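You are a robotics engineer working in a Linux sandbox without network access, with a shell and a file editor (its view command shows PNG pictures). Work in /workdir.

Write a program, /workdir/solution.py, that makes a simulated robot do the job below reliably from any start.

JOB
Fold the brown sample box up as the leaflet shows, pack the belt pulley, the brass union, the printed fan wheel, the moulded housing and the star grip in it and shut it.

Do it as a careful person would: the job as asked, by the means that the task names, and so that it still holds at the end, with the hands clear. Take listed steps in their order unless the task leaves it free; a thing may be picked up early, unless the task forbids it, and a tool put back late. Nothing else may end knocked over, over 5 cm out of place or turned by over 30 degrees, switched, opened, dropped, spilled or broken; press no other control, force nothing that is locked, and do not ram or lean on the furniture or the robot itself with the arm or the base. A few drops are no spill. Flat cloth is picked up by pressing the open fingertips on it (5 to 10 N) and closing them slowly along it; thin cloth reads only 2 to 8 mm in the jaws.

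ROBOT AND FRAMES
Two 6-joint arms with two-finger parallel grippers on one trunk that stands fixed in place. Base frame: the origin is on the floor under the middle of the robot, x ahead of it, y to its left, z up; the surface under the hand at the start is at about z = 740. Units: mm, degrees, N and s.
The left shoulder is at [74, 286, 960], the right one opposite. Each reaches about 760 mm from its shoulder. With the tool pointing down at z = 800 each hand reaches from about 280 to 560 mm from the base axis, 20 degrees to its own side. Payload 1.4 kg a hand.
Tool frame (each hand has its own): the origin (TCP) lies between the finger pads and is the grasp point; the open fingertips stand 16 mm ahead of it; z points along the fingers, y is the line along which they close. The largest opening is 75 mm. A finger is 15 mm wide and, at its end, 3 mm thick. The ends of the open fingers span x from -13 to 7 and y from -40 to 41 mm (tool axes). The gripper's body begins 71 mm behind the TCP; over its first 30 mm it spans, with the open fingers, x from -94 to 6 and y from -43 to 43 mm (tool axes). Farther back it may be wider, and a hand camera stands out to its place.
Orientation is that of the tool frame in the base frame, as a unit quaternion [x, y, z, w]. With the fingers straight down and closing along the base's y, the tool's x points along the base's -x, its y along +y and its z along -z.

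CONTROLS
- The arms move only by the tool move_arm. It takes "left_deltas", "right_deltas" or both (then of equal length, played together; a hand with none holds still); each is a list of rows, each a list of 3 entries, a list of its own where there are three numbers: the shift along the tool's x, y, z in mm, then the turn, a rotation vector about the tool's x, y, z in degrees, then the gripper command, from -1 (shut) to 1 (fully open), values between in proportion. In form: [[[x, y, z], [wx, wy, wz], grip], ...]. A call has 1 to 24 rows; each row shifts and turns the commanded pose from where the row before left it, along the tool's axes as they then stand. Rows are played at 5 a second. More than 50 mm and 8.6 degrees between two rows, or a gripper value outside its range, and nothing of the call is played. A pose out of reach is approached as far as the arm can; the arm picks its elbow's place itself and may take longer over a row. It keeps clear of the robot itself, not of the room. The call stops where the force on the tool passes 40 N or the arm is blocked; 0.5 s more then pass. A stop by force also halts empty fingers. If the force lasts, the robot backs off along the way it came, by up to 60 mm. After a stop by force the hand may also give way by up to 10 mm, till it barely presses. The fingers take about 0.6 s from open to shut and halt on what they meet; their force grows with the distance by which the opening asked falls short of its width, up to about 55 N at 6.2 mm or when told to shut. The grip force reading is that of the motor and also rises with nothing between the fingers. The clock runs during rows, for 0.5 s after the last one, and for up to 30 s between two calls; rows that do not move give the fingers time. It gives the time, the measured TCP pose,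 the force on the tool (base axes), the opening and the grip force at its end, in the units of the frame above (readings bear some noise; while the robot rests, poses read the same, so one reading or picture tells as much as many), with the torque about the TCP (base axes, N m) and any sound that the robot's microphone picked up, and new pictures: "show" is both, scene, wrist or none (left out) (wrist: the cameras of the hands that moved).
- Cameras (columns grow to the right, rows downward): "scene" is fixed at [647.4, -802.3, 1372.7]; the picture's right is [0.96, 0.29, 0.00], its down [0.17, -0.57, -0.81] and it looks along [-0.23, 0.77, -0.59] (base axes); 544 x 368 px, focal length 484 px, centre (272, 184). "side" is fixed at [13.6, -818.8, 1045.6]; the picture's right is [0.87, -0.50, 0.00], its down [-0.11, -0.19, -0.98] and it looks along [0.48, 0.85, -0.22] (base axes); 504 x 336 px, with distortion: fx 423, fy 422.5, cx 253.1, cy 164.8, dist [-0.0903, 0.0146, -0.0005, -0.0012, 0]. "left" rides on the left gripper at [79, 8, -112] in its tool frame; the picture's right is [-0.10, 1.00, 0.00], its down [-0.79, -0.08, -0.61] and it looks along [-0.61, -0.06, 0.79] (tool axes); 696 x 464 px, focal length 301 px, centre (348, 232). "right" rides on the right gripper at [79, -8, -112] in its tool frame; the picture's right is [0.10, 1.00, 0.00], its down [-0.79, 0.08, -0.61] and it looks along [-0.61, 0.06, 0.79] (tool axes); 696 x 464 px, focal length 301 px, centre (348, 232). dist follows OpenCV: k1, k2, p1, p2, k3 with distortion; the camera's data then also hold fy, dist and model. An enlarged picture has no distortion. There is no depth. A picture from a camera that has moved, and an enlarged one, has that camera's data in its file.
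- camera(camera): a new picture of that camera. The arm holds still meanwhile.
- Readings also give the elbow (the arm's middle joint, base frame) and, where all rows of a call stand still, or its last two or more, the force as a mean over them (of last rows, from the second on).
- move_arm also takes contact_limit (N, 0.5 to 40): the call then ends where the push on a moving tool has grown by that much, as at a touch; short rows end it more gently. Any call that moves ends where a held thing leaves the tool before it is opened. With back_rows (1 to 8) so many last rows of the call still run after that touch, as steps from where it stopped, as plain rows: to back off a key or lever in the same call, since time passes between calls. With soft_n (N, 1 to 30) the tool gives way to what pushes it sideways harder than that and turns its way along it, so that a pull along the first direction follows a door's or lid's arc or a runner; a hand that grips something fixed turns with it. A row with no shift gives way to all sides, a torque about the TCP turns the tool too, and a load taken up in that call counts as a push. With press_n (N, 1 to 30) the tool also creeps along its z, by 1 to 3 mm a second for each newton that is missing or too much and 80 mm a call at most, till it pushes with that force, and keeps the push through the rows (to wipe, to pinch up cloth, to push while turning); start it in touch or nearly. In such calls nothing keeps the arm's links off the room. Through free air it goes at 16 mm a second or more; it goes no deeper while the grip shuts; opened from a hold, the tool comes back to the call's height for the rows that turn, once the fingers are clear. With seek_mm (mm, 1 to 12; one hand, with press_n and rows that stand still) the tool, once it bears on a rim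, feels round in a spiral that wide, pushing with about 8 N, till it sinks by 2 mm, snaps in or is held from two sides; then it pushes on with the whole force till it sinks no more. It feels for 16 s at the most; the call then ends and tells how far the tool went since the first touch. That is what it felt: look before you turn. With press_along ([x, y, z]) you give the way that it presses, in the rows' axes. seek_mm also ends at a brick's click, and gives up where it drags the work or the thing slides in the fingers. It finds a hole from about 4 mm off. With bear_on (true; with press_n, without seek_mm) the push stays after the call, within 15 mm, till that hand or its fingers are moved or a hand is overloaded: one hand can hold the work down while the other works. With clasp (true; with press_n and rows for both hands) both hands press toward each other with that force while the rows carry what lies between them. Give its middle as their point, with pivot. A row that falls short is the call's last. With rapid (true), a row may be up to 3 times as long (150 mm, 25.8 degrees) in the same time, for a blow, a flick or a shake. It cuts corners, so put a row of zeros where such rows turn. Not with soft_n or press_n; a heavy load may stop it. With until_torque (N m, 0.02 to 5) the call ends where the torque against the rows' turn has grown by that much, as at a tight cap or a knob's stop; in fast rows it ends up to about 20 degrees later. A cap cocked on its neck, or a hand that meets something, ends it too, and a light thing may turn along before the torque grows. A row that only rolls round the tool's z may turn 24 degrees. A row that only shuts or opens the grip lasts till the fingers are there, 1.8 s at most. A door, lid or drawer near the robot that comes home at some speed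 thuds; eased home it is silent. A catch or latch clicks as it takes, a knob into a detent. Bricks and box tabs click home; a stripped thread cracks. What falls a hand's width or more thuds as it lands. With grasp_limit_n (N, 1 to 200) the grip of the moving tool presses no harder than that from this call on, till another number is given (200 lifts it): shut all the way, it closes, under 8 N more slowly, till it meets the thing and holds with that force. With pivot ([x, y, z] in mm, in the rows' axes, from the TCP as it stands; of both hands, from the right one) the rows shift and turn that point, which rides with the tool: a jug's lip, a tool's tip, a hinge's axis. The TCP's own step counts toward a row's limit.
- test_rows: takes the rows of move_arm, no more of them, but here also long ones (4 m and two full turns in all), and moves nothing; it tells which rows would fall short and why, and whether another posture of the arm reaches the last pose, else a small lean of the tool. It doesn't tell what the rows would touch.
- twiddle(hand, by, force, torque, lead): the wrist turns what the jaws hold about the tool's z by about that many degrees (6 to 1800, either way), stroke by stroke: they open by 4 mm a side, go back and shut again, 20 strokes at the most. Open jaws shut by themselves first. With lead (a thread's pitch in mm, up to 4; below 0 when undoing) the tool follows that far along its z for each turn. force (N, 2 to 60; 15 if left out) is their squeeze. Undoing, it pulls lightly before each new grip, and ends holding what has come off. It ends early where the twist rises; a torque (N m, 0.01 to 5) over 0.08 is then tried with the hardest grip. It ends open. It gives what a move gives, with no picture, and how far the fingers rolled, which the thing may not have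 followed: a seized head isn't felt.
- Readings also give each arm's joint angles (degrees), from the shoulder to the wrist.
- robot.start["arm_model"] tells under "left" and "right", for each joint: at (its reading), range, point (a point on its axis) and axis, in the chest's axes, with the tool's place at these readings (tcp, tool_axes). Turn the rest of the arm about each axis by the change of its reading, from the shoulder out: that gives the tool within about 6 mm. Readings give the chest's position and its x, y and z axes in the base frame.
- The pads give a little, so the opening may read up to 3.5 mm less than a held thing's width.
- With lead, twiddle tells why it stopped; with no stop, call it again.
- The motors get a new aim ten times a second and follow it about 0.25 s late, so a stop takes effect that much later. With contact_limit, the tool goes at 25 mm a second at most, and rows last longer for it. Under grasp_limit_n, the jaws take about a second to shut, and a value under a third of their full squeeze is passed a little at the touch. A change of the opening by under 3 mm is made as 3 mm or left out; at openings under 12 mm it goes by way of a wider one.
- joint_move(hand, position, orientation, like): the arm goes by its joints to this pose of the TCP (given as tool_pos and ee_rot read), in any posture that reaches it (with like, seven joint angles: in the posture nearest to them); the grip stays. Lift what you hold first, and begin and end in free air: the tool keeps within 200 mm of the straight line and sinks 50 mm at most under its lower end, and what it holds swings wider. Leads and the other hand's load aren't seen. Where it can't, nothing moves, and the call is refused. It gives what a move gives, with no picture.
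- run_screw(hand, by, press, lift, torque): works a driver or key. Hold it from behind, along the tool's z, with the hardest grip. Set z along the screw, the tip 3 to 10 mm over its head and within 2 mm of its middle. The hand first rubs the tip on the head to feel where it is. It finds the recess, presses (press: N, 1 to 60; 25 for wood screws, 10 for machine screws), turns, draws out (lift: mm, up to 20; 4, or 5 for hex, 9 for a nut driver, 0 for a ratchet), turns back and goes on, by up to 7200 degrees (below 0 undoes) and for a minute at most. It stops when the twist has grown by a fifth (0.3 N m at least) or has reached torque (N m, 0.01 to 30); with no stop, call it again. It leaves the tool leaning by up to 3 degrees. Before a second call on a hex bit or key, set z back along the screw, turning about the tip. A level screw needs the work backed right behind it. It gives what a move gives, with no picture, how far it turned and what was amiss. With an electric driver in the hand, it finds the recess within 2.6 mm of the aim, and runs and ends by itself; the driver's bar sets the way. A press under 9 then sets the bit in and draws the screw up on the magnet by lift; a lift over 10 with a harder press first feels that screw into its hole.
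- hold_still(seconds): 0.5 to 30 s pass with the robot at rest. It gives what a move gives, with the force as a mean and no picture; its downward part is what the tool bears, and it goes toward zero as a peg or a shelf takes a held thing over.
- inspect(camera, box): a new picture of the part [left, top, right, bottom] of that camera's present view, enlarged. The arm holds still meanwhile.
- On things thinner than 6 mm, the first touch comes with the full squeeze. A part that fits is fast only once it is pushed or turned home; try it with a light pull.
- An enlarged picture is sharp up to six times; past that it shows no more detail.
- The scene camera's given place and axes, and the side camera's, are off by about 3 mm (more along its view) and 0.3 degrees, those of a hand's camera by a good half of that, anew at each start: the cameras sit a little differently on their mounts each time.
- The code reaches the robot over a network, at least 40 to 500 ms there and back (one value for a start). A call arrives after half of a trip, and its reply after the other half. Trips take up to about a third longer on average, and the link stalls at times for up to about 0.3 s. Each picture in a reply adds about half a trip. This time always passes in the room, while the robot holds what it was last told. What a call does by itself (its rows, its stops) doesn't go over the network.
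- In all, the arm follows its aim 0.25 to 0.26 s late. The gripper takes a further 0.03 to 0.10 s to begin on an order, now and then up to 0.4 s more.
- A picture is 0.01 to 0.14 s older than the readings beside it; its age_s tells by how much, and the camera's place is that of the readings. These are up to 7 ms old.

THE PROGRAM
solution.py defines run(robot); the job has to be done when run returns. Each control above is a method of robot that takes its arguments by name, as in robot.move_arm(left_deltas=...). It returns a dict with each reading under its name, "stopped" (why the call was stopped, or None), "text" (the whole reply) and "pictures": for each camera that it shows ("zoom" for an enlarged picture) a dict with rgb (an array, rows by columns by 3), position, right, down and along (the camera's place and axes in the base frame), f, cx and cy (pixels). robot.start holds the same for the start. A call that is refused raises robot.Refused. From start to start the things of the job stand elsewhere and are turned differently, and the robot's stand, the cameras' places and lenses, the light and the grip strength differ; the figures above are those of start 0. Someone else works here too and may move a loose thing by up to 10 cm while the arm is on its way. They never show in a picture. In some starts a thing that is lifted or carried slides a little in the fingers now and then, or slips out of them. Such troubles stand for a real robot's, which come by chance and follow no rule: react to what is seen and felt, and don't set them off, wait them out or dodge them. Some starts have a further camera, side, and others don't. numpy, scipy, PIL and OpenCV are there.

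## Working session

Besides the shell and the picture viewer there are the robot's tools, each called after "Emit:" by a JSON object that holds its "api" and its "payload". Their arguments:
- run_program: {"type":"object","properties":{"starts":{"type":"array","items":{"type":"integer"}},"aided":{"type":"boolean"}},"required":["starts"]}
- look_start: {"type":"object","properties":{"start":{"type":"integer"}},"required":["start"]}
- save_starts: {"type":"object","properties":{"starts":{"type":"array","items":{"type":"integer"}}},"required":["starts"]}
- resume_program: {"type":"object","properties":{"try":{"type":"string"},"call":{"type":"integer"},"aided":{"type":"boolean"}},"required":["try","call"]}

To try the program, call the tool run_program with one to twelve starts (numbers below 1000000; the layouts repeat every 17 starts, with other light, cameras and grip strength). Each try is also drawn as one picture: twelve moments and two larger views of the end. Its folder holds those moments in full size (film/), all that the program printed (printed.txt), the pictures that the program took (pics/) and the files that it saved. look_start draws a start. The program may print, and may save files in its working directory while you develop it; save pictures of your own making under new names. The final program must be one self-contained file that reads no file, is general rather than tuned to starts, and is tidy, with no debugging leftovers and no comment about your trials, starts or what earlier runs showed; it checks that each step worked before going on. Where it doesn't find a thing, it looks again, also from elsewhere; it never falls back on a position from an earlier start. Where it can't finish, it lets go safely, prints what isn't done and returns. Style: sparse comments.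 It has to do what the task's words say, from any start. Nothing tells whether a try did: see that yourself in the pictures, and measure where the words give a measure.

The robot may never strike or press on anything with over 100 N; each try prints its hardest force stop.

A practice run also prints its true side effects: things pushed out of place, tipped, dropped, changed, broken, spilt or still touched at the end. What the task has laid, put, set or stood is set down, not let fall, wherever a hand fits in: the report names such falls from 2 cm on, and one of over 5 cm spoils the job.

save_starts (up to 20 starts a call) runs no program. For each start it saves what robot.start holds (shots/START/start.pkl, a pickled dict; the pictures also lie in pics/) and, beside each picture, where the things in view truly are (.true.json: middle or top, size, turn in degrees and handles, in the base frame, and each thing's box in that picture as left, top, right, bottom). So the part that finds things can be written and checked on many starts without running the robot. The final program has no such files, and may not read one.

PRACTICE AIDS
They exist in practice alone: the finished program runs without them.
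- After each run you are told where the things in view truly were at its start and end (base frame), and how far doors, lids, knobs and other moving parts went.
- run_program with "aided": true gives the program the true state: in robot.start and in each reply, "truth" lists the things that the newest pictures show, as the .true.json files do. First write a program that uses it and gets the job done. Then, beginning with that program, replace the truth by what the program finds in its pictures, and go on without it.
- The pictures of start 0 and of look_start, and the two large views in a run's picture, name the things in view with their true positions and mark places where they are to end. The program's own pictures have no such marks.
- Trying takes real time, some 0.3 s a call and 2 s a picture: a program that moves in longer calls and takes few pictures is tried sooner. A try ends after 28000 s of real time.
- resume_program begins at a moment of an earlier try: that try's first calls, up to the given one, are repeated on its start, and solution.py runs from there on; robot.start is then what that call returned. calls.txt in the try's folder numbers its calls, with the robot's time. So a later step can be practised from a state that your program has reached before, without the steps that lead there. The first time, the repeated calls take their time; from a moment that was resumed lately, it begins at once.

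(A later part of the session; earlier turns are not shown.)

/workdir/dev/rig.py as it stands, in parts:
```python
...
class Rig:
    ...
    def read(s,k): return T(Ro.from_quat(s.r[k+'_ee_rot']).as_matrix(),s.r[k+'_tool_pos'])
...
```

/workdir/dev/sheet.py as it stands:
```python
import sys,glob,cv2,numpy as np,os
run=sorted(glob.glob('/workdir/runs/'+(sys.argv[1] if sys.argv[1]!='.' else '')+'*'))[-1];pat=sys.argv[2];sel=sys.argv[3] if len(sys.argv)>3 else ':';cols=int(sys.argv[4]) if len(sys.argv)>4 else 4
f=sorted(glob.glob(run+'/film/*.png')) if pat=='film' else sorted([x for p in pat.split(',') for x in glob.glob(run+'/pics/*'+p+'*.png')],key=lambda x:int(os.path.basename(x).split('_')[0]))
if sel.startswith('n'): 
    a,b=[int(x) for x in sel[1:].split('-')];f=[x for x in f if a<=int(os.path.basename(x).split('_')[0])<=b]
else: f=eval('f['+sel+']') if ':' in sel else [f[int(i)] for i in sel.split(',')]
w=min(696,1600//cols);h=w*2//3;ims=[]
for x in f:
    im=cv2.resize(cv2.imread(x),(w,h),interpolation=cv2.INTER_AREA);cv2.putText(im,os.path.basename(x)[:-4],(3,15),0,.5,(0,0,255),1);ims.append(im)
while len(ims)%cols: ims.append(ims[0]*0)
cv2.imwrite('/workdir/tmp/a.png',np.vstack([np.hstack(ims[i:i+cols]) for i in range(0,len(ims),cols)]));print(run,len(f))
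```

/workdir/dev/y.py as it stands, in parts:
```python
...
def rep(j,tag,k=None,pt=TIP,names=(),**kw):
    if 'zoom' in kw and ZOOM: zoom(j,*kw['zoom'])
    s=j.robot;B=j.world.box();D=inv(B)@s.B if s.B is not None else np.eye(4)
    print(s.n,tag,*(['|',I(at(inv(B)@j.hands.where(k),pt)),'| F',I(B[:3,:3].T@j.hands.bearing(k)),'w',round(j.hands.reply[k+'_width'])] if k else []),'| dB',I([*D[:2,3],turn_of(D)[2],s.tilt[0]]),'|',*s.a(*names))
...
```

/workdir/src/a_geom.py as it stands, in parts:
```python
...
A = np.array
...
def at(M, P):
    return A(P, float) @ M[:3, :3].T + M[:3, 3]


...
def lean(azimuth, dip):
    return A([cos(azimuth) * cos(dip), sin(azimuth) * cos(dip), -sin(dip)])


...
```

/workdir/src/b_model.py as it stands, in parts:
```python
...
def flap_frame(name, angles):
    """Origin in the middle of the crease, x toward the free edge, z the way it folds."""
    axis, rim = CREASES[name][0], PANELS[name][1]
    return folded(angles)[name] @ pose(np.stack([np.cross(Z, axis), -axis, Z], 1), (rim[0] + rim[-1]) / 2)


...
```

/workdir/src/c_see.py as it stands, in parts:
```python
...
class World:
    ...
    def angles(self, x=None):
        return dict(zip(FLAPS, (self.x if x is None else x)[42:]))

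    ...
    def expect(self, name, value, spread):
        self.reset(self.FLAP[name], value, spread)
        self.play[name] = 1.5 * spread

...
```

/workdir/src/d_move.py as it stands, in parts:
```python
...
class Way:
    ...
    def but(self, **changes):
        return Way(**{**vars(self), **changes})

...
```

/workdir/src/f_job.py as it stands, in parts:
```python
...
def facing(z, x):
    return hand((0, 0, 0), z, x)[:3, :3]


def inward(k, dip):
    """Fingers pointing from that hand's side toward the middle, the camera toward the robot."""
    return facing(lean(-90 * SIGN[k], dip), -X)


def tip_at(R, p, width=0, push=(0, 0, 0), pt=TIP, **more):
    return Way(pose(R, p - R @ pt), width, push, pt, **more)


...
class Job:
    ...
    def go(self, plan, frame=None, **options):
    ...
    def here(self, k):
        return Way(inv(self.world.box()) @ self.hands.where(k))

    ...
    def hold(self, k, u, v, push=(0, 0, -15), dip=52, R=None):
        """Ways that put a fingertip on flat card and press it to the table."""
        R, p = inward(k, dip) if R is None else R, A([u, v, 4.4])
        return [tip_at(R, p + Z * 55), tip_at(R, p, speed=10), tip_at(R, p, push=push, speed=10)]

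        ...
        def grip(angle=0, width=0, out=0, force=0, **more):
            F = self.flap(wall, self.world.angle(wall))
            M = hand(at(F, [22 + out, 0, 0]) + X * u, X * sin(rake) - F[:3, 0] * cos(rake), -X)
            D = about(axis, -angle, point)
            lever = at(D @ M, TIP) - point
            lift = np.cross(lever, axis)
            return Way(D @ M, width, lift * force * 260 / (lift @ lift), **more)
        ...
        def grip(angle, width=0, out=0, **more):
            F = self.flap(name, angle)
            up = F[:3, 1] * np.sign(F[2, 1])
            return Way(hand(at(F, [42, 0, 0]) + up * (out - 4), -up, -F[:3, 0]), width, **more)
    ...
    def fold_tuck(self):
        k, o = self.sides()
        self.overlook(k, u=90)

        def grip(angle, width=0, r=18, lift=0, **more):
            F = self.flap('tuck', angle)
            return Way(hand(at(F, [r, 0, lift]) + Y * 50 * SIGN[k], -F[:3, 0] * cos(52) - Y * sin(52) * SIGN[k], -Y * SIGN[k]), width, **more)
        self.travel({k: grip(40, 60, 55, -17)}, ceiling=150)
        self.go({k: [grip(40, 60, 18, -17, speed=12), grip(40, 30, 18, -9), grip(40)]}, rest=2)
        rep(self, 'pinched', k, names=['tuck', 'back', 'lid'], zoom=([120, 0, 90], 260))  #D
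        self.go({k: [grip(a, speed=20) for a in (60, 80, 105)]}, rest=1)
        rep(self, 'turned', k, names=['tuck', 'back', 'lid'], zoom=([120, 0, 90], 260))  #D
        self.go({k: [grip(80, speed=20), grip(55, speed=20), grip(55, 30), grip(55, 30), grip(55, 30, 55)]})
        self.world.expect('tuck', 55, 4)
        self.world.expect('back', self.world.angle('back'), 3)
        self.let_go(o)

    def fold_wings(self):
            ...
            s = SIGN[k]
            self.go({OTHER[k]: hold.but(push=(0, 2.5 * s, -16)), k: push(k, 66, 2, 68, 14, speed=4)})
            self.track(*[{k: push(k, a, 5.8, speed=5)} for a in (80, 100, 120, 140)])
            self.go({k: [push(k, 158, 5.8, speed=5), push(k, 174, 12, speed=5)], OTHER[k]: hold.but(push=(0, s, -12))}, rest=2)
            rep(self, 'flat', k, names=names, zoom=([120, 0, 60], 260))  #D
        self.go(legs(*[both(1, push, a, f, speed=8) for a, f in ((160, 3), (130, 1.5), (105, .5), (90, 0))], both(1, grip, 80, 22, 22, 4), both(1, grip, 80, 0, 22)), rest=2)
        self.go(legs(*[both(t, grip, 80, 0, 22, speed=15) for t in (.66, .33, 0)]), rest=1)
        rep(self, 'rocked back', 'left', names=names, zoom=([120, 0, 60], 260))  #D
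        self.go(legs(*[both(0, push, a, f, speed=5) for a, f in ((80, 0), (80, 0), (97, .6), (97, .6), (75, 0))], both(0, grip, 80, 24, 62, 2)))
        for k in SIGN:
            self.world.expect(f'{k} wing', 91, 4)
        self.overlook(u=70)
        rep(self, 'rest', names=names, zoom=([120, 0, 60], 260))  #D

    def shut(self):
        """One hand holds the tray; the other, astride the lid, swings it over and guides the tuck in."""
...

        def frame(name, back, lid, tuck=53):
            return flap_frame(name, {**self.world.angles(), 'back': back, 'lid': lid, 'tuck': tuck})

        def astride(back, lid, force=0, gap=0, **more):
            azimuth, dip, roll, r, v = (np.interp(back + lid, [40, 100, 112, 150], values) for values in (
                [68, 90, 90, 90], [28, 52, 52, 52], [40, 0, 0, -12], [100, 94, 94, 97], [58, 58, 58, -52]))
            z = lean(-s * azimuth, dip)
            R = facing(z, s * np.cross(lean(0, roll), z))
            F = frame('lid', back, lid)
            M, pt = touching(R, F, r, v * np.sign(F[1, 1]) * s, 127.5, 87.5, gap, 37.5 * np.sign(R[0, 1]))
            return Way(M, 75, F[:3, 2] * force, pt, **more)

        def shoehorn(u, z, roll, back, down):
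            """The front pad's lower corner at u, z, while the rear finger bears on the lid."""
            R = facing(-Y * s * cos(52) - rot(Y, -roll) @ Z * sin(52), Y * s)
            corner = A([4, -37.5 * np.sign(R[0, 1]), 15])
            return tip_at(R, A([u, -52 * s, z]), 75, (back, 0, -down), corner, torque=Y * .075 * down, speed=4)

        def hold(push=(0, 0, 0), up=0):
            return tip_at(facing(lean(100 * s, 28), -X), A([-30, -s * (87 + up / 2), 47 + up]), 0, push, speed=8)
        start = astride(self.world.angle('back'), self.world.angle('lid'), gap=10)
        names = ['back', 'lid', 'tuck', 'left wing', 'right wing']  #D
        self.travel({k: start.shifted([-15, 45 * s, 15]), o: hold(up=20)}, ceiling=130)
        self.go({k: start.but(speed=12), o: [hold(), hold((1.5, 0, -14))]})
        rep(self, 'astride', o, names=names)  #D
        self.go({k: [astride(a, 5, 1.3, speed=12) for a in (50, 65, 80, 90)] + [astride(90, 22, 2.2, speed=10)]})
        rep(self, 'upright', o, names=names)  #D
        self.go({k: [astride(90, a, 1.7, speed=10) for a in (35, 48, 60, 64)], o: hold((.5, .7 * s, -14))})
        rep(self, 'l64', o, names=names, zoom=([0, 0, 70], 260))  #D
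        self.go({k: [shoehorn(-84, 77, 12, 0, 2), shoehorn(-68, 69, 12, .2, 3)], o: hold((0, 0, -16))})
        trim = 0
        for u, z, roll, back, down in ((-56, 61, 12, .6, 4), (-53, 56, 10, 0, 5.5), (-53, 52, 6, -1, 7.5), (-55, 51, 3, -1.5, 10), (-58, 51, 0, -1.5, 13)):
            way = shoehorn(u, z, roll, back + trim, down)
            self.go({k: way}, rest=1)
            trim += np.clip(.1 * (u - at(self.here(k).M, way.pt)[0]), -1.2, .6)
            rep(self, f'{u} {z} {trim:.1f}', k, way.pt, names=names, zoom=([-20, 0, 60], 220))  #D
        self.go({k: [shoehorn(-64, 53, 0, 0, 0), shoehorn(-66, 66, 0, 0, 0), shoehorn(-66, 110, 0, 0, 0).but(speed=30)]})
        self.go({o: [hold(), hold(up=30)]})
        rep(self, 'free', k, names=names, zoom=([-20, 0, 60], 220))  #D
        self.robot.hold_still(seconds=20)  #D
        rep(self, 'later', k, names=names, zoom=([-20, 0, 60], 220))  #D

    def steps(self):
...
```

View /workdir/tmp/a.png

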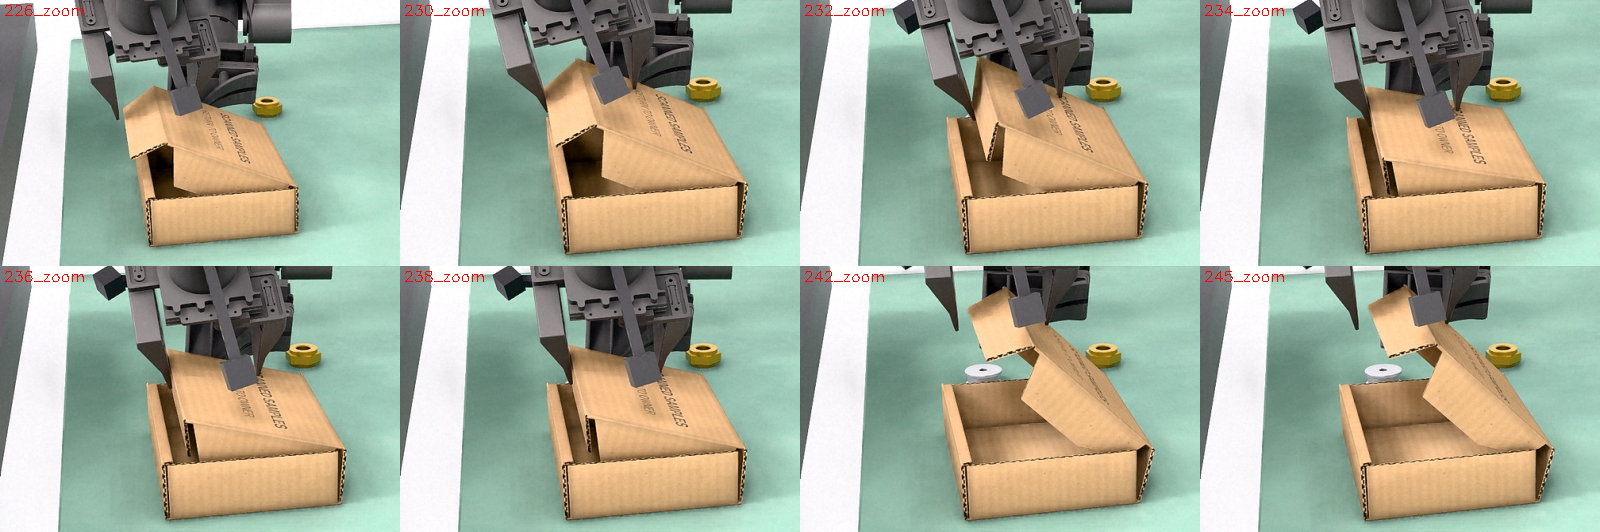

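```bash
cd /workdir && python3 - <<'E'
s=open('src/f_job.py').read()
s=s.replace("for a in (60, 80, 105)]}, rest=1)","for a in (60, 80, 105, 130)]}, rest=1)")
s=s.replace("[grip(80, speed=20), grip(55, speed=20), grip(55, 30), grip(55, 30), grip(55, 30, 55)]","[grip(100, speed=20), grip(70, speed=20), grip(70, 30), grip(70, 30), grip(70, 30, 55)]")
s=s.replace("self.world.expect('tuck', 55, 4)","self.world.expect('tuck', 69, 4)")
a=s.index("        self.go({k: [shoehorn(-84, 77");b=s.index("        self.robot.hold_still(seconds=20)")
s=s[:a]+'''        self.go({k: [shoehorn(-84, 77, 11, 0, 2), shoehorn(-73, 66, 9, 0, 2.5)], o: hold((0, 0, -16))})
        for a in ((-64, 62, 9, .5, 3), (-56, 58, 9, 1, 3.5), (-56, 52, 5, .3, 5), (-72, 53, 2, -1.5, 4), (-115, 51, 0, -2, 5), (-115, 51, 0, 0, 10)):
            way = shoehorn(*a)
            self.go({k: way}, rest=1)
            rep(self, I(a), k, way.pt, names=names, zoom=([-20, 0, 60], 220))  #D
        self.go({k: [shoehorn(-115, 53, 0, 0, 0), shoehorn(-115, 66, 0, 0, 0), shoehorn(-100, 110, 0, 0, 0).but(speed=30)]})
        self.go({o: [hold(), hold(up=30)]})
        rep(self, 'free', k, names=names, zoom=([-20, 0, 60], 220))  #D
'''+s[b:]
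s=s.replace("def frame(name, back, lid, tuck=53):\n            return flap_frame(name, {**self.world.angles(), 'back': back, 'lid': lid, 'tuck': tuck})\n\n        ","")
s=s.replace("F = frame('lid', back, lid)","F = flap_frame('lid', {**self.world.angles(), 'back': back, 'lid': lid})")
open('src/f_job.py','w').write(s)
E
dev/b && SKIP="calibrate,straighten,right side,left ears,right ears,tip front,wings" python3 dev/fake.py 13 5; dev/b "from=036_start13:right wing:tuck" FEED=False
```

```text
layout 13 sim time 472
layout 5 sim time 475
resume 036_start13 call 135
```

Emit:
{"api": "resume_program", "payload": {"try": "036_start13", "call": 135, "aided": true}}

```text
start 13: the program ran to its end; ended at 516 s after 58 calls; force stops 0; side effects: return box lid is still touched; picture: runs/048_start13/film.png
truly, at the start (base frame, mm): brown sample box middle [404.0, -59.0, 741.0], turned -89.0 degrees; belt pulley middle [320.0, 217.0, 748.0], turned -58.0 degrees; brown sample box inside top [406.0, -59.0, 743.0], turned -89.0 degrees; brass union middle [452.0, 261.0, 749.0], turned -21.0 degrees; printed fan wheel middle [285.0, -249.0, 749.0], turned -98.0 degrees; moulded housing middle [430.0, -262.0, 748.0], turned 105.0 degrees; star grip middle [356.0, -331.0, 749.0], turned -88.0 degrees; brown sample box right front ear middle [313.0, -175.0, 741.0], turned to -0.0 degrees (shut 90.0, open 0.0); brown sample box right side middle [407.0, -173.0, 741.0], turned to 0.0 degrees (shut 90.0, open 0.0); brown sample box left front ear middle [307.0, 53.0, 741.0], turned to -0.0 degrees (shut 90.0, open 0.0); brown sample box front wall middle [312.0, -61.0, 741.0], turned to -0.0 degrees (shut 90.0, open 0.0); brown sample box wall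 top middle [286.0, -62.0, 741.0], turned to -0.0 degrees (shut 90.0, open 0.0); brown sample box inner wall middle [261.0, -62.0, 741.0], turned to 0.0 degrees (shut 90.0, open 0.0); brown sample box right back ear middle [498.0, -170.0, 741.0], turned to 0.0 degrees (shut 90.0, open 0.0); brown sample box left side middle [401.0, 55.0, 741.0], turned to 0.0 degrees (shut 90.0, open 0.0); brown sample box back wall middle [496.0, -56.0, 741.0], turned to -0.0 degrees (shut 90.0, open 0.0)
truly, at the end (base frame, mm): brown sample box middle [343.0, 0.0, 741.0], turned -93.0 degrees; belt pulley middle [320.0, 217.0, 748.0], turned -58.0 degrees; brown sample box inside top [344.0, 0.0, 743.0], turned -93.0 degrees; brass union middle [452.0, 261.0, 749.0], turned -21.0 degrees; printed fan wheel middle [285.0, -249.0, 749.0], turned -98.0 degrees; moulded housing middle [430.0, -262.0, 748.0], turned 105.0 degrees; star grip middle [356.0, -331.0, 749.0], turned -88.0 degrees; brown sample box left lid wing middle [358.0, 83.0, 810.0], turned to 103.4 degrees (shut 90.0, open 0.0); brown sample box lid flap middle [295.0, 3.0, 851.0], turned to 53.0 degrees (shut 90.0, open 0.0); brown sample box left side middle [348.0, 91.0, 764.0], turned to 91.0 degrees (shut 90.0, open 0.0); brown sample box wall top middle [277.0, 4.0, 787.0], turned to 84.2 degrees (shut 90.0, open 0.0); brown sample box lid middle [365.0, -1.0, 822.0], turned to 64.1 degrees (shut 90.0, open 0.0); brown sample box inner wall middle [281.0, 4.0, 765.0], turned to 94.8 degrees (shut 90.0, open 0.0); brown sample box front wall middle [273.0, 4.0, 764.0], turned to 89.4 degrees (shut 90.0, open 0.0); brown sample box left back ear middle [412.0, 62.0, 763.0], turned to 89.9 degrees (shut 90.0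, open 0.0); brown sample box right front ear middle [273.0, -59.0, 764.0], turned to 89.6 degrees (shut 90.0, open 0.0)
truly, parts that move: brown sample box right front ear turns from 90 (shut) to 0 (open) degrees: -0 at the start, -0 to 89.6 on the way, 89.6 at the end; brown sample box right side turns from 90 (shut) to 0 (open) degrees: 0 at the start, 0 to 90.1 on the way, 89.9 at the end; brown sample box left front ear turns from 90 (shut) to 0 (open) degrees: -0 at the start, -0 to -0 on the way, -0 at the end; brown sample box front wall turns from 90 (shut) to 0 (open) degrees: -0 at the start, -0 to 89.5 on the way, 89.4 at the end; brown sample box wall top turns from 90 (shut) to 0 (open) degrees: -0 at the start, -0 to 84.8 on the way, 84.2 at the end; brown sample box inner wall turns from 90 (shut) to 0 (open) degrees: 0 at the start, 0 to 95.7 on the way, 94.8 at the end; brown sample box right back ear turns from 90 (shut) to 0 (open) degrees: 0 at the start, 0 to 91 on the way, 90 at the end; brown sample box left side turns from 90 (shut) to 0 (open) degrees: 0 at the start, 0 to 91.4 on the way, 91 at the end
```

```bash
cd /workdir && dev/lg | cut -c1-200| grep -v "CLASH 1[3-6].*box"; python3 dev/sheet.py . zoom -8: 4
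```

```text
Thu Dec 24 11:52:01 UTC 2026
== runs/048_start13
# tuck 135 362
  look 136 right [121   1] [-3.4 -7.2  0.1]
139 pinched | 197 -51 142 | F -2 1 -0 w 2 | dB 5 -4 -1 0 | 39.4 (39.9) 4.4
141 turned | 176 -51 120 | F 0 2 -1 w 2 | dB 5 -3 -1 0 | 129.3 (39.9) 4.8
# wings 143 385
  look 144 right [114  18] [-0.1  1.4  0.2]
147 pinched | 152 105 89 | F -3 -3 0 w 2 | dB 5 -4 0 1 | 40.2 40.6 35.8 6.6 67.6
149 rocked | 191 94 25 | F 3 -3 -1 w 2 | dB 20 -3 0 36 | 79.7 79.0 35.8 -0.2 67.4
  track -3 3 -6 89.5 83.3
  track -5 2 -2 104.6 79.8
  track -7 -2 1 123.1 79.8
  track -9 -7 3 144.2 79.7
156 flat | 192 55 12 | F -2 -2 -14 w 22 | dB 21 -3 0 36 | 172.0 79.5 35.7 0.1 67.4
  track 3 -5 2 172.0 94.7
  track 6 -5 5 172.0 102.1
  track 9 -3 6 172.0 118.4
  track 11 -1 9 172.0 143.9
163 flat | 186 -51 12 | F -1 2 -15 w 22 | dB 20 -3 0 36 | 172.0 172.0 35.7 0.1 67.3
166 rocked back | 141 94 94 | F -2 1 1 w 2 | dB 4 -3 0 0 | 79.9 81.3 35.8 5.8 67.3
  look 168 left [138  14] [-0.2 -2.7 -0.1]
  look 168 right [115  32] [-0.   1.5  0. ]
169 rest | dB 5 -4 -0 0 | 100.9 97.9 37.7 1.5 67.3
# shut 169 0
  look 170 left [139  18] [ 0.1 -0.7  0. ]
  look 170 right [115  17] [-0.   0.5  0. ]
172 astride | -31 89 48 | F 2 -1 -18 w 0 | dB 5 -4 -0 0 | 37.7 1.5 67.3 (100.9) 97.9
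173 upright | -31 88 48 | F 2 -0 -17 w 0 | dB 3 -6 -1 0 | (37.7) 21.2 67.3 100.8 97.9
175 l64 | -32 87 49 | F -1 -2 -15 w 0 | dB 3 -6 -2 0 | (37.7) 64.6 67.0 100.8 (97.9)
178 -64 62 9 0 3 | -67 53 59 | F 3 2 -5 w 75 | dB 3 -6 -2 0 | 88.4 75.5 80.1 100.8 (97.9)
180 -56 58 9 1 4 | -64 54 60 | F 7 3 -8 w 75 | dB 3 -6 -1 0 | 85.4 78.4 79.1 100.8 (97.9)
182 -56 52 5 0 5 | -62 56 65 | F 6 5 -14 w 75 | dB 3 -5 -1 0 | 85.4 78.5 78.9 100.8 (97.9)
184 -72 53 2 -2 4 | -63 59 65 | F -1 2 -9 w 75 | dB 4 -5 -1 0 | 85.5 78.4 78.7 100.8 (97.9)
186 -115 51 0 -2 5 | -90 62 55 | F -5 -1 -5 w 75 | dB 3 -5 -1 0 | (85.5) 84.4 42.3 111.1 (97.9)
188 -115 51 0 0 10 | -91 62 54 | F -3 -1 -7 w 75 | dB 3 -5 -1 0 | (85.5) 84.9 39.0 112.1 (97.9)
191 free | -56 60 112 | F 0 0 2 w 75 | dB 3 -6 -1 0 | (82.4) 64.7 53.0 103.4 (97.9)
193 later | -56 60 112 | F 0 0 2 w 75 | dB 3 -6 -1 0 | (82.4) 64.1 53.0 103.4 (97.9)
/workdir/runs/048_start13 8
```

View /workdir/tmp/a.png

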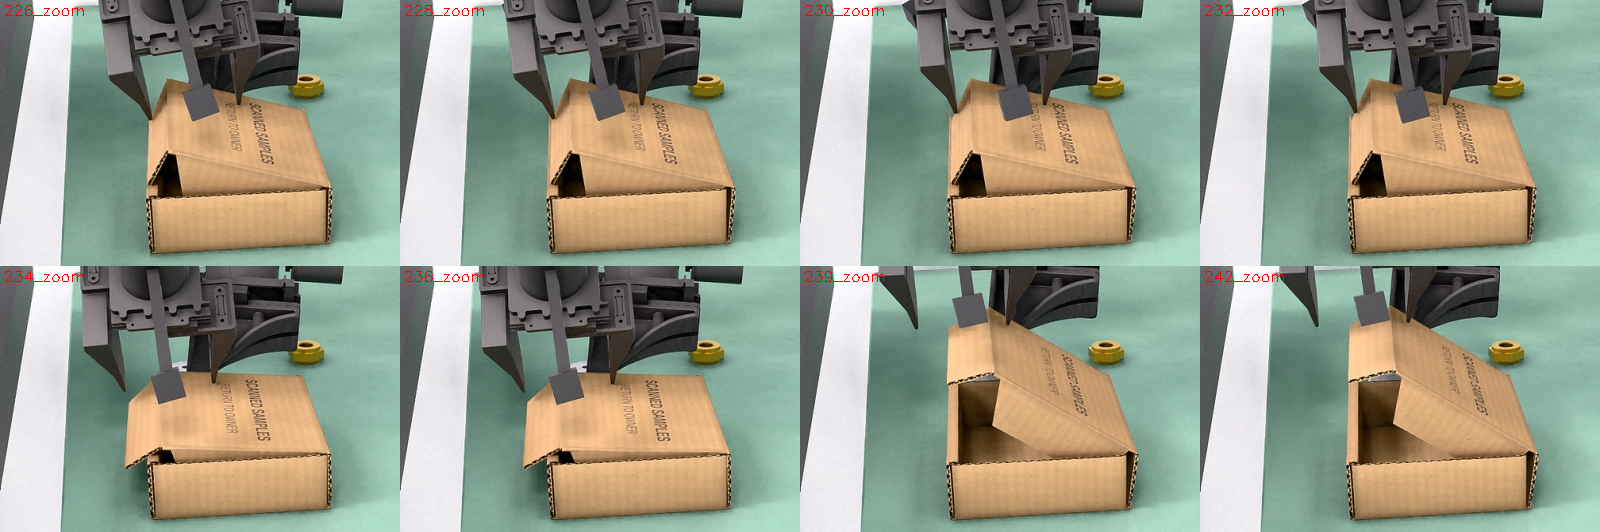

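```bash
cd /workdir && python3 - <<'E'
s=open('src/f_job.py').read()
a=s.index("        self.go({k: [shoehorn(-84, 77");b=s.index("        self.go({k: [shoehorn(-115, 53")
s=s[:a]+'''        self.go({k: shoehorn(-84, 77, 12, 0, 2), o: hold((0, 0, -16))})
        for back in (.7, 1.5, 2.3, 3.1):
            way = shoehorn(-53, 65, 12, back, 2.5)
            self.go({k: way}, rest=1)
            rep(self, f'push {back}', k, way.pt, names=names, zoom=([-20, 0, 60], 220))  #D
            if at(self.here(k).M, way.pt)[0] > -56:
                break
        for a in ((-53, 57, 9, back - .7, 4), (-55, 52, 5, -.7, 5), (-72, 53, 2, -2.5, 3.5), (-115, 52, 0, -2.5, 4), (-115, 51, 0, 0, 10)):
            way = shoehorn(*a)
            self.go({k: way}, rest=1)
            rep(self, I(a), k, way.pt, names=names, zoom=([-20, 0, 60], 220))  #D
'''+s[b:]
open('src/f_job.py','w').write(s)
E
dev/b "from=048_start13:shut" FEED=False
```

```text
resume 048_start13 call 169
```

Emit:
{"api": "resume_program", "payload": {"try": "048_start13", "call": 169, "aided": true}}

```text
start 13: the program ran to its end; ended at 517 s after 24 calls; force stops 0; side effects: none; picture: runs/049_start13/film.png
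truly, at the start (base frame, mm): brown sample box middle [404.0, -59.0, 741.0], turned -89.0 degrees; belt pulley middle [320.0, 217.0, 748.0], turned -58.0 degrees; brown sample box inside top [406.0, -59.0, 743.0], turned -89.0 degrees; brass union middle [452.0, 261.0, 749.0], turned -21.0 degrees; printed fan wheel middle [285.0, -249.0, 749.0], turned -98.0 degrees; moulded housing middle [430.0, -262.0, 748.0], turned 105.0 degrees; star grip middle [356.0, -331.0, 749.0], turned -88.0 degrees; brown sample box right front ear middle [313.0, -175.0, 741.0], turned to -0.0 degrees (shut 90.0, open 0.0); brown sample box right side middle [407.0, -173.0, 741.0], turned to 0.0 degrees (shut 90.0, open 0.0); brown sample box left front ear middle [307.0, 53.0, 741.0], turned to -0.0 degrees (shut 90.0, open 0.0); brown sample box front wall middle [312.0, -61.0, 741.0], turned to -0.0 degrees (shut 90.0, open 0.0); brown sample box wall top middle [286.0, -62.0, 741.0], turned to -0.0 degrees (shut 90.0, open 0.0); brown sample box inner wall middle [261.0, -62.0, 741.0], turned to 0.0 degrees (shut 90.0, open 0.0); brown sample box right back ear middle [498.0, -170.0, 741.0], turned to 0.0 degrees (shut 90.0, open 0.0); brown sample box left side middle [401.0, 55.0, 741.0], turned to 0.0 degrees (shut 90.0, open 0.0); brown sample box back wall middle [496.0, -56.0, 741.0], turned to -0.0 degrees (shut 90.0, open 0.0)
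truly, at the end (base frame, mm): brown sample box middle [342.0, 0.0, 741.0], turned -94.0 degrees; belt pulley middle [320.0, 217.0, 748.0], turned -58.0 degrees; brown sample box inside top [344.0, -1.0, 743.0], turned -94.0 degrees; brass union middle [452.0, 261.0, 749.0], turned -21.0 degrees; printed fan wheel middle [285.0, -249.0, 749.0], turned -98.0 degrees; moulded housing middle [430.0, -262.0, 748.0], turned 105.0 degrees; star grip middle [356.0, -331.0, 749.0], turned -88.0 degrees; brown sample box left side middle [348.0, 91.0, 764.0], turned to 89.6 degrees (shut 90.0, open 0.0); brown sample box left lid wing middle [352.0, 82.0, 768.0], turned to 103.3 degrees (shut 90.0, open 0.0); brown sample box wall top middle [276.0, 4.0, 787.0], turned to 84.2 degrees (shut 90.0, open 0.0); brown sample box inner wall middle [280.0, 3.0, 765.0], turned to 94.9 degrees (shut 90.0, open 0.0); brown sample box lid flap middle [285.0, 3.0, 765.0], turned to 85.4 degrees (shut 90.0, open 0.0); brown sample box front wall middle [273.0, 4.0, 764.0], turned to 89.4 degrees (shut 90.0, open 0.0); brown sample box lid middle [349.0, -1.0, 785.0], turned to 94.2 degrees (shut 90.0, open 0.0); brown sample box left back ear middle [412.0, 61.0, 764.0], turned to 89.4 degrees (shut 90.0, open 0.0); brown sample box right front ear middle [273.0, -59.0, 764.0], turned to 89.6 degrees (shut 90.0, open 0.0)
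truly, parts that move: brown sample box right front ear turns from 90 (shut) to 0 (open) degrees: -0 at the start, -0 to 89.6 on the way, 89.6 at the end; brown sample box right side turns from 90 (shut) to 0 (open) degrees: 0 at the start, 0 to 90.1 on the way, 89.9 at the end; brown sample box left front ear turns from 90 (shut) to 0 (open) degrees: -0 at the start, -0 to -0 on the way, -0 at the end; brown sample box front wall turns from 90 (shut) to 0 (open) degrees: -0 at the start, -0 to 89.5 on the way, 89.4 at the end; brown sample box wall top turns from 90 (shut) to 0 (open) degrees: -0 at the start, -0 to 84.8 on the way, 84.2 at the end; brown sample box inner wall turns from 90 (shut) to 0 (open) degrees: 0 at the start, 0 to 95.7 on the way, 94.9 at the end; brown sample box right back ear turns from 90 (shut) to 0 (open) degrees: 0 at the start, 0 to 91 on the way, 90 at the end; brown sample box left side turns from 90 (shut) to 0 (open) degrees: 0 at the start, 0 to 91.1 on the way, 89.6 at the end
```

```bash
cd /workdir && dev/lg | cut -c1-200| grep -v "CLASH 1[3-6].*box"; python3 dev/sheet.py . zoom -8: 4
```

```text
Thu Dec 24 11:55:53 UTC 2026
== runs/049_start13
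# shut 169 448
  look 170 left [138  14] [-0.  -0.6 -0.1]
  look 170 right [115  16] [0.  0.5 0. ]
172 astride | -32 88 49 | F 3 -0 -16 w 0 | dB 5 -5 -0 0 | 37.7 1.5 67.3 (100.9) 97.9
173 upright | -31 88 49 | F 3 1 -15 w 0 | dB 3 -6 -1 0 | (37.7) 21.2 67.3 100.8 97.9
175 l64 | -32 87 49 | F -1 -0 -15 w 0 | dB 3 -6 -1 0 | (37.7) 65.0 67.0 100.8 (97.9)
178 push 0.7 | -51 53 61 | F 4 3 -4 w 75 | dB 3 -6 -1 0 | 88.1 64.3 105.1 100.8 (97.9)
180 -53 57 9 0 4 | -46 56 58 | F 0 0 -5 w 75 | dB 3 -6 -1 0 | 86.5 69.6 114.9 100.8 (97.9)
182 -55 52 5 -1 5 | -45 58 59 | F 3 3 -9 w 75 | dB 3 -6 -1 0 | 87.0 71.0 119.7 100.8 (97.9)
184 -72 53 2 -2 4 | -51 61 60 | F -5 1 -4 w 75 | dB 3 -6 -1 0 | 90.6 70.1 114.9 100.8 (97.9)
186 -115 52 0 -2 4 | -99 62 56 | F -4 0 -5 w 75 | dB 3 -6 -1 0 | (90.6) 85.6 93.8 114.4 (97.9)
188 -115 51 0 0 10 | -105 55 46 | F -3 -1 -8 w 75 | dB 3 -6 -2 0 | (90.6) 92.4 87.9 103.4 (97.9)
191 free | -59 59 111 | F 0 -0 2 w 75 | dB 2 -6 -2 0 | (87.4) 94.2 85.4 103.3 (97.9)
193 later | -59 59 111 | F 0 -0 2 w 75 | dB 2 -6 -2 0 | (87.4) 94.2 85.4 103.3 (97.9)
/workdir/runs/049_start13 8
```

View /workdir/tmp/a.png

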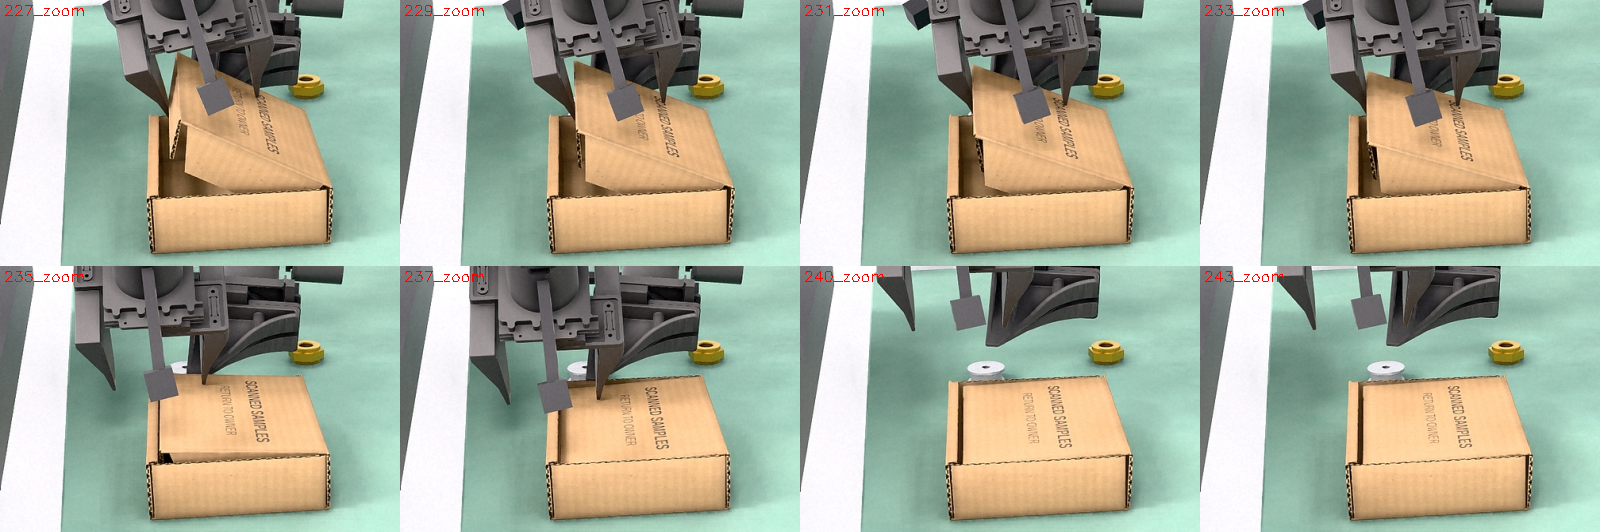

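```bash
cd /workdir
python3 - <<'E'
s=open('src/f_job.py').read()
a=s.index("        self.go({k: shoehorn(-84, 77");b=s.index("        self.robot.hold_still(seconds=20)")
s=s[:a]+'''
        def pads():
            corner = shoehorn(0, 0, 0, 0, 0).pt
            return at(self.here(k).M, [corner, corner * [1, -1, 1]])
        self.go({k: shoehorn(-84, 77, 12, 0, 2), o: hold((0, 0, -16))})
        for back in (.4, 1.3, 2.2, 3.1):
            self.go({k: shoehorn(-53, 65, 12, back, 2.5)}, rest=1)
            rep(self, f'push {back} {I(pads().ravel())}', k, names=names, zoom=([-20, 0, 60], 220))  #D
            if pads()[0, 0] > -56:
                break
        self.go({k: shoehorn(-54, 56, 8, back - 1.5, 4.5)})
        for back in (-1.6, -2.6, -3.6, -4.6):
            self.go({k: shoehorn(-57, 51, 5, back, 5)}, rest=1)
            rep(self, f'down {back} {I(pads().ravel())}', k, names=names, zoom=([-20, 0, 60], 220))  #D
            u, _, z = pads()[1]
            if z < 48.4 + (71 - u) * .22:
                break
        self.go({k: [shoehorn(-66, 60, -2, -2, 3.5), shoehorn(-82, 62, -3, -2, 2.5)]}, rest=1)
        rep(self, f'off {I(pads().ravel())}', k, names=names, zoom=([-20, 0, 60], 220))  #D
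        self.go({o: [hold(), hold(up=30), hold(up=70)], k: [shoehorn(-82, 64, -3, -1, 1), shoehorn(-85, 80, -3, 0, 0)]})
        rep(self, 'up', k, names=names, zoom=([-20, 0, 60], 220))  #D
        R, spot = inward(k, 65), A([-42, 0, 49.5])
        self.go({k: [tip_at(R, spot + Z * 35, 0, speed=15), tip_at(R, spot, push=-Z * 3, speed=5), tip_at(R, spot, push=-Z * 7, speed=4)]}, rest=2)
        rep(self, 'pressed', k, names=names)  #D
        self.go({k: [tip_at(R, spot + Z * 2, speed=5), tip_at(R, spot + Z * 14, speed=5), tip_at(R, spot + Z * 60)]})
        rep(self, 'free', k, names=names, zoom=([-20, 0, 60], 220))  #D
'''+s[b:]
s=s.replace("A([-30, -s * (87 + up / 2), 47 + up])","A([-30, -s * (87.5 + up / 2), 47 + up])")
s=s.replace("(97, .6), (97, .6)","(95, .5), (95, .5)")
open('src/f_job.py','w').write(s)
E
dev/b "from=048_start13:shut" FEED=False
```

```text
resume 048_start13 call 169
```

Emit:
{"api": "resume_program", "payload": {"try": "048_start13", "call": 169, "aided": true}}

```text
start 13: the program ran to its end; ended at 523 s after 28 calls; force stops 0; side effects: none; picture: runs/050_start13/film.png
truly, at the start (base frame, mm): brown sample box middle [404.0, -59.0, 741.0], turned -89.0 degrees; belt pulley middle [320.0, 217.0, 748.0], turned -58.0 degrees; brown sample box inside top [406.0, -59.0, 743.0], turned -89.0 degrees; brass union middle [452.0, 261.0, 749.0], turned -21.0 degrees; printed fan wheel middle [285.0, -249.0, 749.0], turned -98.0 degrees; moulded housing middle [430.0, -262.0, 748.0], turned 105.0 degrees; star grip middle [356.0, -331.0, 749.0], turned -88.0 degrees; brown sample box right front ear middle [313.0, -175.0, 741.0], turned to -0.0 degrees (shut 90.0, open 0.0); brown sample box right side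 middle [407.0, -173.0, 741.0], turned to 0.0 degrees (shut 90.0, open 0.0); brown sample box left front ear middle [307.0, 53.0, 741.0], turned to -0.0 degrees (shut 90.0, open 0.0); brown sample box front wall middle [312.0, -61.0, 741.0], turned to -0.0 degrees (shut 90.0, open 0.0); brown sample box wall top middle [286.0, -62.0, 741.0], turned to -0.0 degrees (shut 90.0, open 0.0); brown sample box inner wall middle [261.0, -62.0, 741.0], turned to 0.0 degrees (shut 90.0, open 0.0); brown sample box right back ear middle [498.0, -170.0, 741.0], turned to 0.0 degrees (shut 90.0, open 0.0); brown sample box left side middle [401.0, 55.0, 741.0], turned to 0.0 degrees (shut 90.0, open 0.0); brown sample box back wall middle [496.0, -56.0, 741.0], turned to -0.0 degrees (shut 90.0, open 0.0)
truly, at the end (base frame, mm): brown sample box middle [338.0, -1.0, 741.0], turned -92.0 degrees; belt pulley middle [320.0, 217.0, 748.0], turned -58.0 degrees; brown sample box inside top [340.0, -2.0, 743.0], turned -92.0 degrees; brass union middle [452.0, 261.0, 749.0], turned -21.0 degrees; printed fan wheel middle [285.0, -249.0, 749.0], turned -98.0 degrees; moulded housing middle [430.0, -262.0, 748.0], turned 105.0 degrees; star grip middle [356.0, -331.0, 749.0], turned -88.0 degrees; brown sample box wall top middle [272.0, 1.0, 787.0], turned to 84.1 degrees (shut 90.0, open 0.0); brown sample box lid middle [345.0, -2.0, 783.0], turned to 95.5 degrees (shut 90.0, open 0.0); brown sample box inner wall middle [276.0, 1.0, 765.0], turned to 94.9 degrees (shut 90.0, open 0.0); brown sample box lid flap middle [281.0, 1.0, 762.0], turned to 84.1 degrees (shut 90.0, open 0.0); brown sample box front wall middle [269.0, 1.0, 764.0], turned to 89.4 degrees (shut 90.0, open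 0.0); brown sample box left side middle [342.0, 89.0, 764.0], turned to 91.3 degrees (shut 90.0, open 0.0); brown sample box left lid wing middle [347.0, 82.0, 766.0], turned to 100.8 degrees (shut 90.0, open 0.0); brown sample box right front ear middle [270.0, -62.0, 764.0], turned to 89.6 degrees (shut 90.0, open 0.0); brown sample box right lid wing middle [340.0, -86.0, 766.0], turned to 97.9 degrees (shut 90.0, open 0.0)
truly, parts that move: brown sample box right front ear turns from 90 (shut) to 0 (open) degrees: -0 at the start, -0 to 89.6 on the way, 89.6 at the end; brown sample box right side turns from 90 (shut) to 0 (open) degrees: 0 at the start, 0 to 89.9 on the way, 89.8 at the end; brown sample box left front ear turns from 90 (shut) to 0 (open) degrees: -0 at the start, -0 to -0 on the way, -0 at the end; brown sample box front wall turns from 90 (shut) to 0 (open) degrees: -0 at the start, -0 to 89.4 on the way, 89.4 at the end; brown sample box wall top turns from 90 (shut) to 0 (open) degrees: -0 at the start, -0 to 84.1 on the way, 84.1 at the end; brown sample box inner wall turns from 90 (shut) to 0 (open) degrees: 0 at the start, 0 to 94.9 on the way, 94.9 at the end; brown sample box right back ear turns from 90 (shut) to 0 (open) degrees: 0 at the start, 0 to 90 on the way, 90 at the end; brown sample box left side turns from 90 (shut) to 0 (open) degrees: 0 at the start, 0 to 91.3 on the way, 91.3 at the end
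```

```bash
cd /workdir && dev/lg | cut -c1-200| grep -v "CLASH 1[3-6].*box"; python3 dev/sheet.py . zoom -8: 4
```

```text
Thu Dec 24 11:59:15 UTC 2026
== runs/050_start13
# shut 169 448
  look 170 left [138   9] [ 0.  -0.3 -0. ]
172 astride | -32 88 49 | F -1 -2 -15 w 0 | dB 5 -4 -0 0 | 37.7 1.5 67.3 (100.9) 97.9
173 upright | -32 88 49 | F 1 0 -15 w 0 | dB 3 -6 -1 0 | (37.7) 20.4 67.3 100.8 97.9
175 l64 | -32 88 49 | F -1 -1 -15 w 0 | dB 3 -6 -2 0 | (37.7) 64.3 67.1 100.8 (97.9)
178 push 0.4 -52 52 62 22 51 76 | -15 55 70 | F 5 4 -1 w 75 | dB 3 -6 -2 0 | 88.0 64.4 103.2 100.8 (97.9)
181 down -1.6 -49 56 58 25 55 66 | -12 60 63 | F 5 7 -10 w 75 | dB 3 -6 -2 0 | 85.5 77.2 114.0 100.8 (97.9)
183 down -2.6 -49 57 58 25 56 66 | -12 61 64 | F -1 3 -10 w 75 | dB 3 -6 -2 0 | 85.5 77.3 113.9 100.8 (97.9)
185 down -3.6 -49 57 58 25 56 66 | -12 60 64 | F -1 3 -10 w 75 | dB 3 -6 -1 0 | 85.6 77.1 113.9 100.8 (97.9)
187 down -4.6 -51 57 58 24 56 66 | -14 60 64 | F -1 4 -10 w 75 | dB 3 -6 -1 0 | 87.3 75.3 113.9 100.8 (97.9)
189 off -61 59 66 14 56 66 | -24 61 67 | F -4 0 -3 w 75 | dB 3 -5 -1 0 | 90.6 75.6 97.5 100.8 (97.9)
191 up | -43 60 79 | F -1 -1 0 w 75 | dB -1 -6 -0 0 | (90.6) 81.1 91.7 100.8 (97.9)
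193 pressed | -41 1 44 | F 0 -1 -7 w 0 | dB -2 -7 -0 0 | (90.6) 95.5 84.1 100.8 97.9
195 free | -38 3 106 | F 1 2 3 w 0 | dB -2 -7 -0 0 | (90.6) 95.5 84.1 100.8 97.9
197 later | -38 3 106 | F 1 2 3 w 0 | dB -2 -7 -0 0 | (90.6) 95.5 84.1 100.8 97.9
/workdir/runs/050_start13 8
```

View /workdir/tmp/a.png

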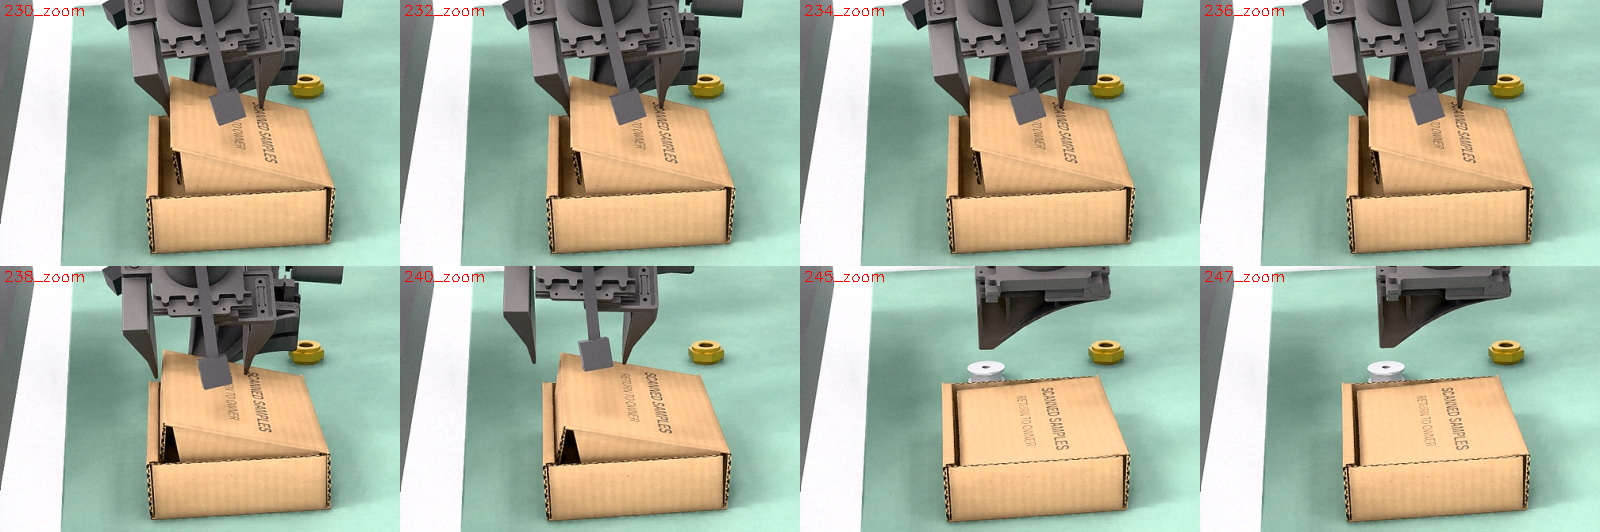

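```bash
cd /workdir && python3 - <<'E'
s=open('src/f_job.py').read()
a=s.index("        self.go({k: shoehorn(-54, 56, 8");b=s.index("        self.robot.hold_still(seconds=20)")
s=s[:a]+'''        self.go({k: [shoehorn(-54, 58, 13, back - 2, 3.5), shoehorn(-53, 44, 13, -1.8, 5)]}, rest=1)
        rep(self, f'down {I(pads().ravel())}', k, names=names, zoom=([-20, 0, 60], 220))  #D
        self.go({k: shoehorn(-65, 46, 10, -3.5, 3.5)}, rest=1)
        rep(self, f'forth {I(pads().ravel())}', k, names=names, zoom=([-20, 0, 60], 220))  #D
        self.go({k: [shoehorn(-68, 57, 0, -3, 3.5), shoehorn(-85, 60, -2, -2, 2.5)]}, rest=1)
        rep(self, f'off {I(pads().ravel())}', k, names=names, zoom=([-20, 0, 60], 220))  #D
        self.go({o: [hold(), hold(up=30), hold(up=70)], k: [shoehorn(-85, 63, -2, -1, 1), shoehorn(-88, 82, -2, 0, 0)]})
        rep(self, 'up', k, names=names, zoom=([-20, 0, 60], 220))  #D
        R, spot = facing(lean(-90 * s, 65), Y * s), A([-52, 0, 50])
        self.go({k: [tip_at(R, spot + Z * up, 26, -Z * f, speed=v) for up, f, v in ((35, 0, 15), (0, 3, 5), (0, 10, 4))]}, rest=2)
        rep(self, 'pressed', k, names=names, zoom=([-20, 0, 60], 220))  #D
        self.go({k: [tip_at(R, spot + Z * up, 26, speed=v) for up, v in ((2, 5), (14, 5), (60, 30))]})
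        rep(self, 'free', k, names=names, zoom=([-20, 0, 60], 220))  #D
'''+s[b:]
s=s.replace("        self.robot.hold_still(seconds=20)  #D\n        rep(self, 'later', k, names=names, zoom=([-20, 0, 60], 220))  #D\n","")
open('src/f_job.py','w').write(s)
E
dev/b "from=048_start13:shut" FEED=False
```

```text
resume 048_start13 call 169
```

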